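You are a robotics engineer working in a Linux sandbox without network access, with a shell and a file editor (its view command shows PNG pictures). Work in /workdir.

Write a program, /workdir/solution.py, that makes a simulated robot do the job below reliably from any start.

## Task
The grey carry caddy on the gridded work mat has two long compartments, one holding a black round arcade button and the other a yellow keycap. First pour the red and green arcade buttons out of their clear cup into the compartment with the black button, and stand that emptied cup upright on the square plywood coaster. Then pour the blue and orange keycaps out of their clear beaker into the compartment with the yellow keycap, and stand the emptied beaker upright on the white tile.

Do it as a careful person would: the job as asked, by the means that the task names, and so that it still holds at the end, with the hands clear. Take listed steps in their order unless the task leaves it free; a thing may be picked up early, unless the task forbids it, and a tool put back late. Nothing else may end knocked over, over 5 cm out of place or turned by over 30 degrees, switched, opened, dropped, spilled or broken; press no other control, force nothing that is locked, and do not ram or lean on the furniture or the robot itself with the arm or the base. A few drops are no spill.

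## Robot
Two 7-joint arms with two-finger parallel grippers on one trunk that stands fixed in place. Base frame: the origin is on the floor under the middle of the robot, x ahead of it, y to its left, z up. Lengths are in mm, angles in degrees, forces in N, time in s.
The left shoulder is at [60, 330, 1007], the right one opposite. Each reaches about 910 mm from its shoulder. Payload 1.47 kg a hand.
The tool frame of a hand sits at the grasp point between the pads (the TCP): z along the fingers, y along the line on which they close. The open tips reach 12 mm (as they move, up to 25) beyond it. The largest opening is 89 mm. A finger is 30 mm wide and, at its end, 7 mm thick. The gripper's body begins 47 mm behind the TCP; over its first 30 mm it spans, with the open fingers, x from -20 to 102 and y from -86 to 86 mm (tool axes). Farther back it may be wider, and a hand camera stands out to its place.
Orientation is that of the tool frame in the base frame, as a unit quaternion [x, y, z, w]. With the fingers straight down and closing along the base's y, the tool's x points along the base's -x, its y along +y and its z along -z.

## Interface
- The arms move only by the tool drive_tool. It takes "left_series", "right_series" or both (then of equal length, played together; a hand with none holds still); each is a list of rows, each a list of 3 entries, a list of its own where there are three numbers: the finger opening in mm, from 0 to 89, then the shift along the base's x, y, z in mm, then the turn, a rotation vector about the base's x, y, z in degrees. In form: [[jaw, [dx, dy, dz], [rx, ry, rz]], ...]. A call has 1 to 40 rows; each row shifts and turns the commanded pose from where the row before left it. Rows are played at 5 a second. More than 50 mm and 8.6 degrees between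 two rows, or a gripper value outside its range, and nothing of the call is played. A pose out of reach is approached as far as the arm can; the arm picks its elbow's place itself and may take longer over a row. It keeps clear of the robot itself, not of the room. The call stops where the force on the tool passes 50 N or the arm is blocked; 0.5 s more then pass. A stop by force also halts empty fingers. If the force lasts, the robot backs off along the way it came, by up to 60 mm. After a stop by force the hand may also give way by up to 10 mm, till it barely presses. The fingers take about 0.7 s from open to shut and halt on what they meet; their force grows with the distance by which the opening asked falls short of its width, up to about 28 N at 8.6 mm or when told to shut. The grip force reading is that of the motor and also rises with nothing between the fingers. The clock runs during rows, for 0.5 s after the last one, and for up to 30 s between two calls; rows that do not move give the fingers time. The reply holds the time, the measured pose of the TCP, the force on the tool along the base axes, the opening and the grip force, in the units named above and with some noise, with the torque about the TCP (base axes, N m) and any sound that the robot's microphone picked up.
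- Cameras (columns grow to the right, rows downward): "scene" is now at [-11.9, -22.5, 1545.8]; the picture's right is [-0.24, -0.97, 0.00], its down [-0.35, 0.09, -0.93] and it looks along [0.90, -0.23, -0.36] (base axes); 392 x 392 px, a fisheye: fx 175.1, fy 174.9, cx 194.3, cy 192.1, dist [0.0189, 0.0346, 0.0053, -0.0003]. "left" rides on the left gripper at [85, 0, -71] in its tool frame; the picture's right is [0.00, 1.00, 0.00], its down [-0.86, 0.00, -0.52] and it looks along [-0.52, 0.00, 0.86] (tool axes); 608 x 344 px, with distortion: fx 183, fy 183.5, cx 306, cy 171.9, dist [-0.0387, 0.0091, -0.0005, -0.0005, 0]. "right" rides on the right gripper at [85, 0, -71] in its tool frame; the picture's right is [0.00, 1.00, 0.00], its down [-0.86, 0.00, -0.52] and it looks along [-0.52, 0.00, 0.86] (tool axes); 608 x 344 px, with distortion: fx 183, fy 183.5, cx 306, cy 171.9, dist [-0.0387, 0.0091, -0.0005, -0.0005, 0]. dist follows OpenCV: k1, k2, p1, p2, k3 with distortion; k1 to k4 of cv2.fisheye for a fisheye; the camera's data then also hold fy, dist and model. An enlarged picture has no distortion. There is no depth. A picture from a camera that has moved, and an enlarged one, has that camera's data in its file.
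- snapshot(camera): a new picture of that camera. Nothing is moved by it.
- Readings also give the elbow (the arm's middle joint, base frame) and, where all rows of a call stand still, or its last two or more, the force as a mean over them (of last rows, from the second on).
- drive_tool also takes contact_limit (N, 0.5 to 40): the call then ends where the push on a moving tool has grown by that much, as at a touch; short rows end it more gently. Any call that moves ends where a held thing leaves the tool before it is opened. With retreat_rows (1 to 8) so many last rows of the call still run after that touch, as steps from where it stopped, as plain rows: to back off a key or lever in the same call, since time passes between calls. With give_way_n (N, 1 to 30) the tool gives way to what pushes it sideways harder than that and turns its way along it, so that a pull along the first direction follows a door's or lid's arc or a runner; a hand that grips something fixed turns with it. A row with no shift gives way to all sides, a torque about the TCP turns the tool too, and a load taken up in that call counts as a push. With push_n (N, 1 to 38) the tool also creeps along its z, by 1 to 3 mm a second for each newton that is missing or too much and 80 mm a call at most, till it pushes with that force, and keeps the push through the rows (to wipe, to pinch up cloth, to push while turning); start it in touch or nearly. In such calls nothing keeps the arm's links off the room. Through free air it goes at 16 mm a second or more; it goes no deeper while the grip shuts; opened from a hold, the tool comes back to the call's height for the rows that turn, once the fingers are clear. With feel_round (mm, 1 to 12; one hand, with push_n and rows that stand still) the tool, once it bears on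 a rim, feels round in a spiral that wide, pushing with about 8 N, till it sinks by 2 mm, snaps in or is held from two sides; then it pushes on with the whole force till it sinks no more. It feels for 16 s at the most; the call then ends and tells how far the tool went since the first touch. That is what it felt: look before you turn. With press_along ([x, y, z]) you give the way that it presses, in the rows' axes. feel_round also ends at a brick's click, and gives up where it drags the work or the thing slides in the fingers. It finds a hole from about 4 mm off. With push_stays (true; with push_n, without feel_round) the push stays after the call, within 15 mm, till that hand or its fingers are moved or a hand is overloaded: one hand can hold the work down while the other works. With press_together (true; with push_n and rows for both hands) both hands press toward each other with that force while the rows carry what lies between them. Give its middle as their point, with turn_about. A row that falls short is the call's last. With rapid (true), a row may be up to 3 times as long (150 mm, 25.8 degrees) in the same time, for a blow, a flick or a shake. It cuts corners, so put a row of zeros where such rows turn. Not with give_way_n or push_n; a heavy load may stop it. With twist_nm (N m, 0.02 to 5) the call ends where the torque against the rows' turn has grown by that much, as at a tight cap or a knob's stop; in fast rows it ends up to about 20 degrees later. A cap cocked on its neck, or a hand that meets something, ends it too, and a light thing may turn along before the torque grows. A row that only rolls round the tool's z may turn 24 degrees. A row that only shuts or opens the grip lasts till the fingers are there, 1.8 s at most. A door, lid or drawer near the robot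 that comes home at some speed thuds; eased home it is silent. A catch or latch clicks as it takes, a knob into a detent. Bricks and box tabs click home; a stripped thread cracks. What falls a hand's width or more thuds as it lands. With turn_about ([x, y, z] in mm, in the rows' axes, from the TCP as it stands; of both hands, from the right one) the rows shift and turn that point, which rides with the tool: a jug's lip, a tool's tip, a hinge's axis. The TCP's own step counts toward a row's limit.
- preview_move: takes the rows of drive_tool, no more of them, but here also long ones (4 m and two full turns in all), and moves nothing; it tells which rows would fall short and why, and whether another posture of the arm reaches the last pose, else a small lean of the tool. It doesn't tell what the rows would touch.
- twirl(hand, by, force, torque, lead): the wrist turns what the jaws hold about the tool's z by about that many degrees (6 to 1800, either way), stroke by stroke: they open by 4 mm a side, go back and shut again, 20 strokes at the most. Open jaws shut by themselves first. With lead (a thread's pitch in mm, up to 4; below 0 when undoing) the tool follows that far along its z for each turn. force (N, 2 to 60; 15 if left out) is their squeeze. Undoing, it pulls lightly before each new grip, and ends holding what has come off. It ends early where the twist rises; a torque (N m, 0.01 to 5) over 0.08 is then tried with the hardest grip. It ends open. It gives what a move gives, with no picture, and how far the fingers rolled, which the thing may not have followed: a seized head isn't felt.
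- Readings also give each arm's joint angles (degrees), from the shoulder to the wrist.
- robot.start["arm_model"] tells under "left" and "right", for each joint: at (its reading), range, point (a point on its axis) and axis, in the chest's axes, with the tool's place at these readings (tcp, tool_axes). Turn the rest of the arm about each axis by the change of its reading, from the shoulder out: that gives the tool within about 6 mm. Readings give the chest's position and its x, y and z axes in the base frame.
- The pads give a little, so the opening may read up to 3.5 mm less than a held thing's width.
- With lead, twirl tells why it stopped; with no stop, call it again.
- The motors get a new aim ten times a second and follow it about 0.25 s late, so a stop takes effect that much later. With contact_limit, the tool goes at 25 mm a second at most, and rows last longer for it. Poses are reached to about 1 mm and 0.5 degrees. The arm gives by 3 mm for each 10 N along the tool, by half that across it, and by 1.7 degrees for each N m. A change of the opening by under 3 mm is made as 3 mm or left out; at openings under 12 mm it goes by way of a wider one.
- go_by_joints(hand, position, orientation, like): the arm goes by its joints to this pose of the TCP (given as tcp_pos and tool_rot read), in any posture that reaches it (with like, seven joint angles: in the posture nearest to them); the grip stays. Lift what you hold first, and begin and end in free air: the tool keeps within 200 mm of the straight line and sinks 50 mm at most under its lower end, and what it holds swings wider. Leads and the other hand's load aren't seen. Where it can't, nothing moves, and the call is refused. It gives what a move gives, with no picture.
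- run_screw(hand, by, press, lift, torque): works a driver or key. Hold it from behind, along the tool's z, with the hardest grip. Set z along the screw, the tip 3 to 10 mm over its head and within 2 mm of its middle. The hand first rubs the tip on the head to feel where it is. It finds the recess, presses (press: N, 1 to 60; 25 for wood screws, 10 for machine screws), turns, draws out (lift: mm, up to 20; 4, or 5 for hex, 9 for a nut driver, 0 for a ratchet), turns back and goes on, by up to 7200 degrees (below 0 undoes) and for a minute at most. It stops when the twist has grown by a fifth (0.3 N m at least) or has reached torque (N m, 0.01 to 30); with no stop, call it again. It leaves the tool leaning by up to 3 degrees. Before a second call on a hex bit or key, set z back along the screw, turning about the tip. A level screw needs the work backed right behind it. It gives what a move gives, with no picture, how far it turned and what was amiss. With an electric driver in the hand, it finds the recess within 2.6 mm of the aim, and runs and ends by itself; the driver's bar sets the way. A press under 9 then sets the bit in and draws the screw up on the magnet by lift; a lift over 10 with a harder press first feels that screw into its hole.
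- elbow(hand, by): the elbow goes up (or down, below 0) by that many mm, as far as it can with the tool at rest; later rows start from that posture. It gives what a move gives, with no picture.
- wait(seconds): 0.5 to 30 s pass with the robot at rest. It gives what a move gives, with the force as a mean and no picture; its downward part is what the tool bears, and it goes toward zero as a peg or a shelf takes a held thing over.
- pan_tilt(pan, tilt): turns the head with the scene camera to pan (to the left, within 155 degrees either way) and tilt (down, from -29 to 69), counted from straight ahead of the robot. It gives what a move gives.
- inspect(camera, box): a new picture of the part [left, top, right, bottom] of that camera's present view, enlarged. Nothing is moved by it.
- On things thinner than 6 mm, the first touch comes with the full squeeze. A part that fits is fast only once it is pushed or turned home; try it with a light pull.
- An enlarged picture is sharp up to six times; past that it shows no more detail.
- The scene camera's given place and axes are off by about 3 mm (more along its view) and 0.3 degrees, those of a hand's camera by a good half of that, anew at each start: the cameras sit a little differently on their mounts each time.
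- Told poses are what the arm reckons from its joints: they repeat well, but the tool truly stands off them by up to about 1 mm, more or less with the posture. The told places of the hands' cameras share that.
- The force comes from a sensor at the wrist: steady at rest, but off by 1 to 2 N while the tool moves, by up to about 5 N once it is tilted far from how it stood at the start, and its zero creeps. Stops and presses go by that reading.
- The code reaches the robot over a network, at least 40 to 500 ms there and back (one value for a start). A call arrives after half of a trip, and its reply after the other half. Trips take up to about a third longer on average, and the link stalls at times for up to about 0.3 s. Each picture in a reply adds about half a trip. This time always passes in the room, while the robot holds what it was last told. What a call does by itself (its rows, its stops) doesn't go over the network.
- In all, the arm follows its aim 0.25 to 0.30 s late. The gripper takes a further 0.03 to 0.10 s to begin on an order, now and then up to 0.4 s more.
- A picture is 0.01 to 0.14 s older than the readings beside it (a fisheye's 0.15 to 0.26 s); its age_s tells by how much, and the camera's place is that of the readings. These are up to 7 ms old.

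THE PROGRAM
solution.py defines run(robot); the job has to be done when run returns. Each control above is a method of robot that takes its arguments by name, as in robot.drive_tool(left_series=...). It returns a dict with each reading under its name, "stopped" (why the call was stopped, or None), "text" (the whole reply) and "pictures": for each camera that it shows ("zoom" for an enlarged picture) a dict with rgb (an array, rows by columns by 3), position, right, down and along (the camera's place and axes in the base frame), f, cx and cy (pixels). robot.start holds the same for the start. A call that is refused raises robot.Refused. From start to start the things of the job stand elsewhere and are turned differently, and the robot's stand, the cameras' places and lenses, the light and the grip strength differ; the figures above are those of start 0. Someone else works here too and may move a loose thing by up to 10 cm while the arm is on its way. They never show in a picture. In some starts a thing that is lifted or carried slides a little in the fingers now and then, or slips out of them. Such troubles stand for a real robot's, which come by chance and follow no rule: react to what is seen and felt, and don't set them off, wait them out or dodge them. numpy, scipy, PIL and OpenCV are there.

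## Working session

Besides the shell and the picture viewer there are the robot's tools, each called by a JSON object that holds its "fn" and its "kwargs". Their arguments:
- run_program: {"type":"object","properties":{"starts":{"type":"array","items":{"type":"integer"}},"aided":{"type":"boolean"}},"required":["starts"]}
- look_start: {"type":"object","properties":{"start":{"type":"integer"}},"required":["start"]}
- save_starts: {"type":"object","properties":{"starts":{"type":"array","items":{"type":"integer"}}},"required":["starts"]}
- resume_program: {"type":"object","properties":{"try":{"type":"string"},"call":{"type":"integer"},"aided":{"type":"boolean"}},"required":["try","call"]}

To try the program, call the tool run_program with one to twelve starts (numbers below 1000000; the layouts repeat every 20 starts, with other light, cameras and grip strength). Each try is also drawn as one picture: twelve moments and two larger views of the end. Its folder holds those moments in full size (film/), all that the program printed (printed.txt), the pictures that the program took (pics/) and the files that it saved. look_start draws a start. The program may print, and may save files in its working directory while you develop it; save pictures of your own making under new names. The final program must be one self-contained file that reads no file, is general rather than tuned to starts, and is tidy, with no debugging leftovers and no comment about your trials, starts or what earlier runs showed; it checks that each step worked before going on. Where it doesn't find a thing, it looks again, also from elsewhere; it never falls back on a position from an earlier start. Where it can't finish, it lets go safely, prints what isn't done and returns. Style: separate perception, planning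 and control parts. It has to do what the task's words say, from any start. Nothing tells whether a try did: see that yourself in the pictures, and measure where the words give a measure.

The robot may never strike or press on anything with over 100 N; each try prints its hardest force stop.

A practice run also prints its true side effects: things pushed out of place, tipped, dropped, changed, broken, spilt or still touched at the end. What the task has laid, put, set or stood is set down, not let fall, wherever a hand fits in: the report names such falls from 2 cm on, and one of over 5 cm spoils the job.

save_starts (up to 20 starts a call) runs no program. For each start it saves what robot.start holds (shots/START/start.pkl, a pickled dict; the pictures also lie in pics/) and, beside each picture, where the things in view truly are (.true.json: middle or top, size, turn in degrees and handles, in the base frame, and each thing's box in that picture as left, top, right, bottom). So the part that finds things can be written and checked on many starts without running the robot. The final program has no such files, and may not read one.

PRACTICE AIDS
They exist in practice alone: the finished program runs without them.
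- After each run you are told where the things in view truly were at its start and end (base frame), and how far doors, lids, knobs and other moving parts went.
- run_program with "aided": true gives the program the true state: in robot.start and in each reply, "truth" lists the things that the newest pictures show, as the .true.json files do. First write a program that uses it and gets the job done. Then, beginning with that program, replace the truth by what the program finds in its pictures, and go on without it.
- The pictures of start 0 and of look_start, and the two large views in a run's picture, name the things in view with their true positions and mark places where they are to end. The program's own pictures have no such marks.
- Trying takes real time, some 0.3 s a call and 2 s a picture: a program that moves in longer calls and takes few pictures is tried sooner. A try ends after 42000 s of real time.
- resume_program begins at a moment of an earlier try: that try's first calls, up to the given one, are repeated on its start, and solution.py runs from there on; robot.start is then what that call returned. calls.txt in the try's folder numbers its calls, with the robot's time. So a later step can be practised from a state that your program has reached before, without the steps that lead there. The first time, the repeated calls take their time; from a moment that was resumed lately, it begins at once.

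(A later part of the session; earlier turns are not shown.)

```bash
cd /workdir; for s in 147 150; do echo == $s; awk '{print $1,$2,$4}' runs/063_start$s/calls.txt | awk 'p!=$3||$3!="preview_move"{printf "%s %s %s; ",$1,$2,$3} {p=$3}' | cut -c1-3600; echo; ls runs/063_start$s/pics/*zoom.png | head -30 | xargs -n1 basename | tr '\n' ' '; done
```

```text
== 147
1 6.7 go_by_joints; 2 7.8 wait; 3 7.8 snapshot; 4 9.9 drive_tool; 5 11.0 wait; 6 11.0 snapshot; 7 17.9 go_by_joints; 8 19.0 wait; 9 19.0 snapshot; 10 20.9 drive_tool; 11 22.0 wait; 12 22.0 snapshot; 13 28.9 pan_tilt; 14 29.9 wait; 15 30.0 inspect; 16 44.9 preview_move; 17 48.0 drive_tool; 18 49.0 wait; 19 49.1 snapshot; 20 52.0 drive_tool; 21 53.1 wait; 22 53.1 snapshot; 23 56.1 drive_tool; 24 57.2 wait; 25 57.2 snapshot; 26 58.9 drive_tool; 27 60.5 drive_tool; 28 61.5 wait; 29 61.6 snapshot; 30 64.3 preview_move; 31 66.0 drive_tool; 32 67.1 wait; 33 67.1 snapshot; 34 69.7 pan_tilt; 35 70.7 wait; 36 70.8 inspect; 37 70.9 snapshot; 38 78.5 drive_tool; 39 79.6 wait; 40 79.7 snapshot; 41 82.2 pan_tilt; 42 83.2 wait; 43 83.3 inspect; 44 83.4 snapshot; 45 98.5 drive_tool; 46 99.7 drive_tool; 47 101.3 wait; 48 108.2 drive_tool; 49 109.3 wait; 50 109.3 snapshot; 51 111.6 preview_move; 52 114.4 drive_tool; 53 116.0 drive_tool; 54 118.3 drive_tool; 55 119.9 drive_tool; 56 121.4 go_by_joints; 57 122.5 pan_tilt; 58 123.5 wait; 59 123.6 inspect; 60 123.7 snapshot; 61 123.8 snapshot; 62 130.0 preview_move; 63 132.3 drive_tool; 64 133.3 wait; 65 133.4 snapshot; 66 133.5 inspect; 67 133.8 preview_move; 68 135.2 drive_tool; 69 136.2 wait; 70 136.3 snapshot; 71 136.4 inspect; 72 136.8 preview_move; 73 139.2 drive_tool; 74 140.2 wait; 75 140.3 snapshot; 76 140.4 inspect; 77 140.8 preview_move; 78 145.4 drive_tool; 79 146.5 wait; 80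 146.5 snapshot; 81 146.7 inspect; 82 173.6 preview_move; 83 176.5 drive_tool; 84 177.6 wait; 85 177.7 snapshot; 86 177.8 inspect; 87 178.1 preview_move; 88 179.5 drive_tool; 89 180.6 wait; 90 180.7 snapshot; 91 180.8 inspect; 92 181.1 preview_move; 93 184.3 drive_tool; 94 185.3 wait; 95 185.4 snapshot; 96 185.6 inspect; 97 185.9 preview_move; 98 190.7 drive_tool; 99 191.7 wait; 100 191.8 snapshot; 101 191.9 inspect; 102 209.9 drive_tool; 103 212.5 go_by_joints; 104 218.1 drive_tool; 105 222.3 pan_tilt; 106 223.3 wait; 107 223.4 inspect; 108 223.5 snapshot; 109 223.6 snapshot; 110 230.1 preview_move; 111 235.6 drive_tool; 112 236.6 wait; 113 236.7 snapshot; 114 236.8 inspect; 115 237.2 preview_move; 116 238.5 drive_tool; 117 239.6 wait; 118 239.7 snapshot; 119 239.8 inspect; 120 240.2 preview_move; 121 242.5 drive_tool; 122 243.7 wait; 123 243.7 snapshot; 124 243.8 inspect; 125 244.2 preview_move; 126 248.8 drive_tool; 127 249.9 wait; 128 249.9 snapshot; 129 250.1 inspect; 130 278.1 preview_move; 131 282.0 drive_tool; 132 283.0 wait; 133 283.1 snapshot; 134 283.3 inspect; 135 283.6 preview_move; 136 285.9 drive_tool; 137 286.9 wait; 138 287.0 snapshot; 139 287.2 inspect; 140 287.6 preview_move; 141 290.6 drive_tool; 142 291.7 wait; 143 291.9 snapshot; 144 292.1 inspect; 145 292.5 preview_move; 146 297.1 drive_tool; 147 298.1 wait; 148 298.3 snapshot; 149 298.5 inspect; 150 316.0 drive_tool; 151 318.6 go_by_joints; 152 324.1 drive_tool; 153 328.2 pan_tilt; 154 329.2 wait; 155 329.3 inspect; 156 329.4 snapshot; 157 329.6 snapshot; 158 336.0 preview_move; 159 341.4 drive_tool; 160 342.4 wait; 161 342.5 snapshot; 162 342.6 inspect; 163 343.0 preview_move; 164 344.4 drive_tool; 165 345.4 wait; 166 345.5 snapshot; 167 345.6 inspect; 168 346.0 preview_move; 169 348.9 drive_tool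; 170 350.0 wait; 171 350.1 snapshot; 172 350.2 inspect; 173 350.6 preview_move; 174 356.0 drive_tool; 175 357.0 wait; 176 357.1 snapshot; 177 357.2 inspect; 178 387.3 preview_move; 179 391.2 drive_tool; 180 392.3 wait; 181 392.3 snapshot; 182 392.5 inspect; 183 392.8 preview_move; 184 395.0 drive_tool; 185 396.0 wait; 186 396.1 snapshot; 187 396.2 inspect; 18

018_zoom.png 044_zoom.png 052_zoom.png 072_zoom.png 080_zoom.png 085_zoom.png 091_zoom.png 097_zoom.png 103_zoom.png 108_zoom.png 114_zoom.png 119_zoom.png 127_zoom.png 135_zoom.png 140_zoom.png 145_zoom.png 151_zoom.png 157_zoom.png 162_zoom.png 167_zoom.png 173_zoom.png 180_zoom.png 188_zoom.png 193_zoom.png 198_zoom.png 204_zoom.png 210_zoom.png 215_zoom.png 220_zoom.png 225_zoom.png == 150
1 6.9 go_by_joints; 2 8.0 wait; 3 8.1 snapshot; 4 10.6 drive_tool; 5 11.7 wait; 6 11.9 snapshot; 7 18.8 go_by_joints; 8 20.0 wait; 9 20.1 snapshot; 10 22.4 drive_tool; 11 23.5 wait; 12 23.6 snapshot; 13 30.3 pan_tilt; 14 31.4 wait; 15 31.6 inspect; 16 46.4 preview_move; 17 49.5 drive_tool; 18 50.6 wait; 19 50.8 snapshot; 20 54.0 drive_tool; 21 55.1 wait; 22 55.3 snapshot; 23 58.4 drive_tool; 24 59.5 wait; 25 59.6 snapshot; 26 61.7 drive_tool; 27 63.3 drive_tool; 28 64.5 wait; 29 64.6 snapshot; 30 67.2 preview_move; 31 68.8 drive_tool; 32 70.0 wait; 33 70.1 snapshot; 34 72.5 pan_tilt; 35 73.6 wait; 36 73.8 inspect; 37 74.0 snapshot; 38 82.7 drive_tool; 39 83.8 wait; 40 83.9 snapshot; 41 86.2 pan_tilt; 42 87.3 wait; 43 87.4 inspect; 44 87.7 snapshot; 45 101.9 drive_tool; 46 103.1 drive_tool; 47 104.8 wait; 48 111.7 drive_tool; 49 112.8 wait; 50 113.0 snapshot; 51 115.4 preview_move; 52 119.7 drive_tool; 53 120.8 wait; 54 121.0 snapshot; 55 123.5 drive_tool; 56 128.5 drive_tool; 57 129.9 drive_tool; 58 132.0 drive_tool; 59 133.1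 wait; 60 133.3 snapshot; 61 134.1 preview_move; 62 136.3 drive_tool; 63 137.5 wait; 64 137.6 snapshot; 65 139.7 drive_tool; 66 141.1 go_by_joints; 67 141.5 preview_move; 68 147.0 drive_tool; 69 148.1 wait; 70 148.2 snapshot; 71 148.5 inspect; 72 149.7 drive_tool; 73 152.5 go_by_joints; 74 152.9 preview_move; 75 156.0 drive_tool; 76 157.2 wait; 77 157.3 snapshot; 78 160.4 drive_tool; 79 161.5 wait; 80 161.7 snapshot; 81 164.8 drive_tool; 82 165.9 wait; 83 166.1 snapshot; 84 167.8 drive_tool; 85 169.5 drive_tool; 86 170.6 wait; 87 170.8 snapshot; 88 173.4 preview_move; 89 175.1 drive_tool; 90 176.8 drive_tool; 91 179.0 drive_tool; 92 180.1 drive_tool; 93 182.5 go_by_joints; 94 183.7 pan_tilt; 95 184.8 wait; 96 184.9 inspect; 97 185.2 snapshot; 98 185.4 snapshot; 99 191.0 preview_move; 100 194.8 drive_tool; 101 196.0 wait; 102 196.1 snapshot; 103 196.4 inspect; 104 196.8 preview_move; 105 198.4 drive_tool; 106 199.5 wait; 107 199.7 snapshot; 108 199.9 inspect; 109 200.4 preview_move; 110 203.7 drive_tool; 111 204.8 wait; 112 204.9 snapshot; 113 205.2 inspect; 114 205.9 preview_move; 115 210.6 drive_tool; 116 211.8 wait; 117 211.9 snapshot; 118 212.2 inspect; 119 242.3 preview_move; 120 245.5 drive_tool; 121 246.6 wait; 122 246.8 snapshot; 123 247.1 inspect; 124 247.5 preview_move; 125 249.2 drive_tool; 126 250.3 wait; 127 250.4 snapshot; 128 250.7 inspect; 129 251.2 preview_move; 170 260.2 drive_tool; 171 261.3 wait; 172 261.4 snapshot; 173 261.7 inspect; 174 277.6 drive_tool; 175 281.3 go_by_joints; 176 287.0 drive_tool; 177 290.3 preview_move; 217 297.1 pan_tilt; 218 298.3 wait; 219 298.4 inspect; 220 298.6 snapshot; 221 298.9 snapshot; 222 305.2 preview_move; 223 310.7 drive_tool; 224 311.9 wait; 225 312.0 snapshot; 226 312.3 inspect; 227 312.7 preview_move; 228 314.9 drive_tool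; 229 316.1 wait; 230 316.2 snapshot; 231 316.5 inspect; 232 317.0 preview_move; 233 320.2 drive_tool; 234 321.3 wait; 235 321.6 snapshot; 236 321.9 inspect; 237 322.3 preview_move; 238 327.0 drive_tool; 239 328.1 wait; 240 328.2 snapshot; 241 328.5 inspect; 242 358.7 preview_move; 243 363.4 drive_tool; 244 364.6 wait; 245 364.7 snapshot; 246 364.9 inspect; 247 365.4 preview_move; 248 367.6 drive_tool; 249 368.8 wait; 250 368.9 snapshot; 251 369.2 inspect; 252 369.7 preview_move; 253 372.8 drive_tool; 254 373.9 wait; 255 374.1 snapshot; 256 374.3 inspect; 257 374.8 preview_move; 258 379.7 drive_tool; 259 380.8 wait; 260 380.9 snapshot; 261 381.2 inspect; 262 400.5 drive_tool; 263 403.1 go_by_joints; 264 408.8 drive_tool; 265 412.1 preview_

018_zoom.png 044_zoom.png 052_zoom.png 087_zoom.png 1000_zoom.png 1005_zoom.png 1011_zoom.png 1016_zoom.png 1062_zoom.png 1069_zoom.png 1074_zoom.png 1080_zoom.png 1085_zoom.png 1090_zoom.png 1095_zoom.png 1100_zoom.png 1105_zoom.png 1152_zoom.png 1159_zoom.png 1164_zoom.png 1169_zoom.png 116_zoom.png 1174_zoom.png 1180_zoom.png 1185_zoom.png 1190_zoom.png 1195_zoom.png 124_zoom.png 129_zoom.png 134_zoom.png 
```

```bash
cd /workdir; cmp solution.py solution_final_v8.py.txt && echo same; wc -l solution.py; ls runs | tail -15
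```

```text
same
1603 solution.py
058_start140
059_start140
060_start142
061_start94
062_start130
063_start147
063_start148
063_start149
063_start150
063_start151
063_start152
063_start153
063_start154
063_start155
063_start156
```

{"fn": "run_program", "kwargs": {"starts": [157,158,159,160]}}

```text
start 157: the program ran to its end; ended at 247 s after 129 calls; force stops 0; side effects: none; picture: runs/064_start157/film.png
truly, at the start (base frame, mm): empty measuring cup middle [655.0, -421.0, 856.0], turned -90.0 degrees; caddy top [700.0, -200.0, 817.0], turned 0.0 degrees; arcade button middle [655.0, -408.0, 827.0], turned -90.0 degrees; arcade button middle [655.0, -434.0, 827.0], turned -90.0 degrees; plywood coaster middle [536.0, -429.0, 815.0], turned 154.0 degrees; lab beaker middle [668.0, 119.0, 860.0], turned 0.0 degrees; caddy top [700.0, -83.0, 817.0], turned 0.0 degrees; transfer tile middle [540.0, 192.0, 816.0], turned 66.0 degrees
truly, at the end (base frame, mm): empty measuring cup middle [538.0, -430.0, 861.0], turned -73.0 degrees; caddy top [700.0, -200.0, 817.0], turned 0.0 degrees; arcade button middle [664.0, -185.0, 827.0], turned 68.0 degrees; arcade button middle [620.0, -190.0, 827.0], turned -16.0 degrees; plywood coaster middle [536.0, -429.0, 815.0], turned 154.0 degrees; lab beaker middle [540.0, 193.0, 867.0], turned 9.0 degrees; caddy top [700.0, -83.0, 817.0], turned 0.0 degrees; keycap middle [611.0, -109.0, 822.0], turned -75.0 degrees; keycap middle [648.0, -56.0, 822.0], turned -113.0 degrees; transfer tile middle [540.0, 192.0, 816.0], turned 66.0 degrees
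truly, parts that move: wide cabinet first drawer slides from 0 (shut) to 317 (open) mm: 0 at the start, 0 to 0 on the way, 0 at the end; end cabinet first drawer slides from 0 (shut) to 383 (open) mm: 0 at the start, 0 to 0 on the way, 0 at the end; middle cabinet first drawer slides from 0 (shut) to 383 (open) mm: 0 at the start, 0 to 0 on the way, 0 at the end

start 158: the program ran to its end; ended at 278 s after 129 calls; force stops 0; side effects: none; picture: runs/064_start158/film.png
truly, at the start (base frame, mm): empty measuring cup middle [655.0, -183.0, 856.0], turned -90.0 degrees; caddy top [700.0, 38.0, 817.0], turned 0.0 degrees; arcade button middle [655.0, -170.0, 827.0], turned -90.0 degrees; arcade button middle [655.0, -196.0, 827.0], turned -90.0 degrees; plywood coaster middle [515.0, -253.0, 815.0], turned -98.0 degrees; lab beaker middle [668.0, 357.0, 860.0], turned 0.0 degrees; caddy top [700.0, 155.0, 817.0], turned 0.0 degrees; transfer tile middle [693.0, 490.0, 816.0], turned -110.0 degrees
truly, at the end (base frame, mm): empty measuring cup middle [517.0, -254.0, 861.0], turned -94.0 degrees; caddy top [700.0, 38.0, 817.0], turned 0.0 degrees; arcade button middle [574.0, 9.0, 827.0], turned -15.0 degrees; arcade button middle [600.0, 3.0, 827.0], turned 79.0 degrees; plywood coaster middle [515.0, -253.0, 815.0], turned -98.0 degrees; lab beaker middle [691.0, 490.0, 867.0], turned 22.0 degrees; caddy top [700.0, 155.0, 817.0], turned 0.0 degrees; keycap middle [644.0, 156.0, 822.0], turned -12.0 degrees; keycap middle [570.0, 124.0, 822.0], turned 71.0 degrees; transfer tile middle [693.0, 490.0, 816.0], turned -110.0 degrees
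truly, parts that move: wide cabinet first drawer slides from 0 (shut) to 317 (open) mm: 0 at the start, 0 to 0 on the way, 0 at the end; middle cabinet first drawer slides from 0 (shut) to 383 (open) mm: 0 at the start, 0 to 0 on the way, 0 at the end; middle cabinet second drawer slides from 0 (shut) to 383 (open) mm: -0 at the start, -0 to -0 on the way, -0 at the end

start 159: the program ran to its end; ended at 308 s after 129 calls; force stops 0; side effects: none; picture: runs/064_start159/film.png
truly, at the start (base frame, mm): empty measuring cup middle [605.0, -399.0, 856.0], turned -90.0 degrees; caddy top [650.0, -178.0, 817.0], turned 0.0 degrees; arcade button middle [605.0, -386.0, 827.0], turned -90.0 degrees; arcade button middle [605.0, -412.0, 827.0], turned -90.0 degrees; plywood coaster middle [530.0, -543.0, 815.0], turned 17.0 degrees; lab beaker middle [618.0, 141.0, 860.0], turned 0.0 degrees; caddy top [650.0, -61.0, 817.0], turned 0.0 degrees; transfer tile middle [539.0, 282.0, 816.0], turned 97.0 degrees
truly, at the end (base frame, mm): empty measuring cup middle [533.0, -544.0, 861.0], turned -108.0 degrees; caddy top [650.0, -178.0, 817.0], turned 0.0 degrees; arcade button middle [701.0, -170.0, 827.0], turned -174.0 degrees; arcade button middle [526.0, -155.0, 827.0], turned 79.0 degrees; plywood coaster middle [530.0, -543.0, 815.0], turned 17.0 degrees; lab beaker middle [537.0, 281.0, 867.0], turned 23.0 degrees; caddy top [650.0, -61.0, 817.0], turned 0.0 degrees; keycap middle [514.0, -23.0, 822.0], turned 165.0 degrees; keycap middle [554.0, -66.0, 826.0], turned 69.0 degrees; transfer tile middle [539.0, 282.0, 816.0], turned 97.0 degrees; carry caddy middle [650.0, -119.0, 918.0], turned 0.0 degrees
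truly, parts that move: end cabinet first drawer slides from 0 (shut) to 383 (open) mm: 0 at the start, 0 to 0 on the way, 0 at the end; wide cabinet first drawer slides from 0 (shut) to 317 (open) mm: 0 at the start, 0 to 0 on the way, 0 at the end; end cabinet second drawer slides from 0 (shut) to 383 (open) mm: 0 at the start, 0 to 0 on the way, 0 at the end; middle cabinet first drawer slides from 0 (shut) to 383 (open) mm: 0 at the start, 0 to 0 on the way, 0 at the end

start 160: the program ran to its end; ended at 249 s after 129 calls; force stops 0; side effects: none; picture: runs/064_start160/film.png
truly, at the start (base frame, mm): empty measuring cup middle [766.0, -330.0, 856.0], turned -90.0 degrees; caddy top [811.0, -109.0, 817.0], turned 0.0 degrees; arcade button middle [766.0, -317.0, 827.0], turned -90.0 degrees; arcade button middle [766.0, -343.0, 827.0], turned -90.0 degrees; plywood coaster middle [645.0, -347.0, 815.0], turned -156.0 degrees; lab beaker middle [779.0, 210.0, 860.0], turned 0.0 degrees; caddy top [811.0, 8.0, 817.0], turned 0.0 degrees; transfer tile middle [727.0, 345.0, 816.0], turned 161.0 degrees
truly, at the end (base frame, mm): empty measuring cup middle [647.0, -348.0, 861.0], turned -93.0 degrees; caddy top [811.0, -109.0, 817.0], turned 0.0 degrees; arcade button middle [685.0, -101.0, 827.0], turned 45.0 degrees; arcade button middle [690.0, -145.0, 827.0], turned -142.0 degrees; plywood coaster middle [645.0, -347.0, 815.0], turned -156.0 degrees; lab beaker middle [725.0, 345.0, 867.0], turned 12.0 degrees; caddy top [811.0, 8.0, 817.0], turned 0.0 degrees; keycap middle [665.0, -28.0, 822.0], turned 162.0 degrees; keycap middle [663.0, 8.0, 822.0], turned 103.0 degrees; transfer tile middle [727.0, 345.0,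 816.0], turned 161.0 degrees
truly, parts that move: wide cabinet first drawer slides from 0 (shut) to 317 (open) mm: 0 at the start, 0 to 0 on the way, 0 at the end; middle cabinet first drawer slides from 0 (shut) to 383 (open) mm: 0 at the start, 0 to 0 on the way, 0 at the end; middle cabinet second drawer slides from 0 (shut) to 383 (open) mm: -0 at the start, -0 to -0 on the way, -0 at the end
```

```bash
cd /workdir; cmp solution.py solution_final_v8.py.txt && echo same; for s in 063_start147 063_start148 063_start149 063_start150 063_start151 063_start152 063_start153 063_start154 063_start155 063_start156 064_start157 064_start158 064_start159 064_start160; do echo "== $s"; cat runs/$s/printed.txt | tail -5; done; ls runs/064_start157 runs/064_start157/film; cat mont.py
```

```text
same
== 063_start147
Trying again, because there is no free way for the right hand.
Giving up, because there is no free way for the right hand.
Not done: standing the cup on the coaster.
Not done: pouring the beaker into the compartment with the yellow piece.
Not done: standing the beaker on the tile.
== 063_start148
== 063_start149
== 063_start150
Trying again, because there is no free way for the left hand.
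Trying again, because there is no free way for the left hand.
Giving up, because there is no free way for the left hand.
Not done: pouring the beaker into the compartment with the yellow piece.
Not done: standing the beaker on the tile.
== 063_start151
== 063_start152
== 063_start153
== 063_start154
== 063_start155
Trying again, because the cup is no longer between the fingers.
== 063_start156
== 064_start157
== 064_start158
== 064_start159
== 064_start160
runs/064_start157:
calls.txt
film
film.png
pics
printed.txt
solution.py

runs/064_start157/film:
00_0s.png
01_18s.png
02_51s.png
03_63s.png
04_77s.png
05_107s.png
06_129s.png
07_145s.png
08_162s.png
09_194s.png
10_235s.png
11_247s.png
import sys
from PIL import Image, ImageDraw
out, cols = sys.argv[1], int(sys.argv[2]); fs = sys.argv[3:]
ims=[Image.open(f).convert('RGB') for f in fs]
w=max(i.width for i in ims); h=max(i.height for i in ims)
W=Image.new('RGB',(w*cols,h*((len(ims)+cols-1)//cols)))
for k,(i,f) in enumerate(zip(ims,fs)):
    ImageDraw.Draw(i).text((3,3),'/'.join(f.split('/')[-3:]).replace('/pics','').replace('.png',''),fill=(255,255,0))
    W.paste(i,(w*(k%cols),h*(k//cols)))
W.save(out)
```

View /workdir/runs/064_start159/film.png

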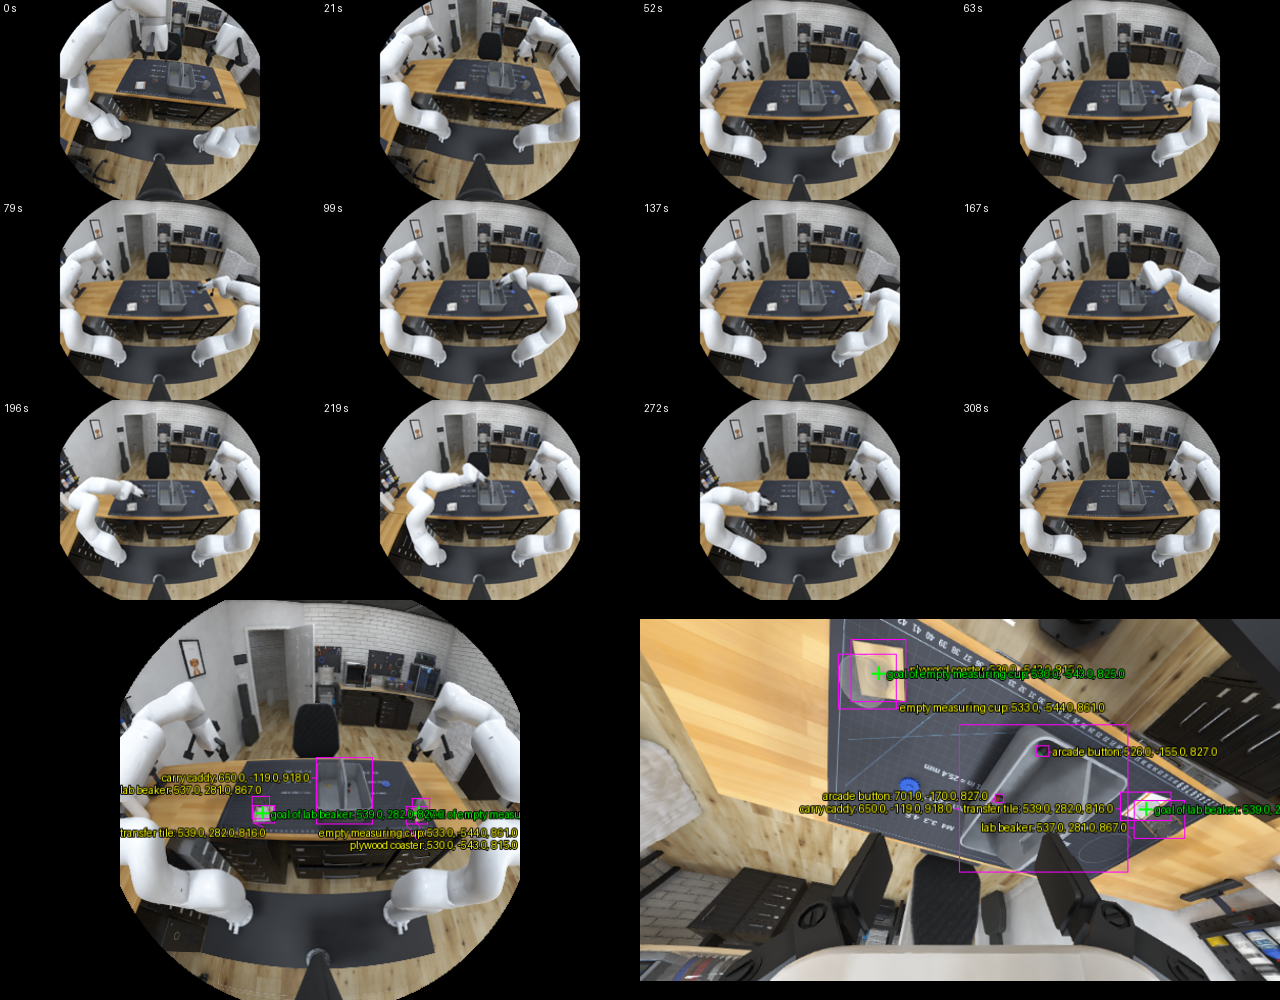

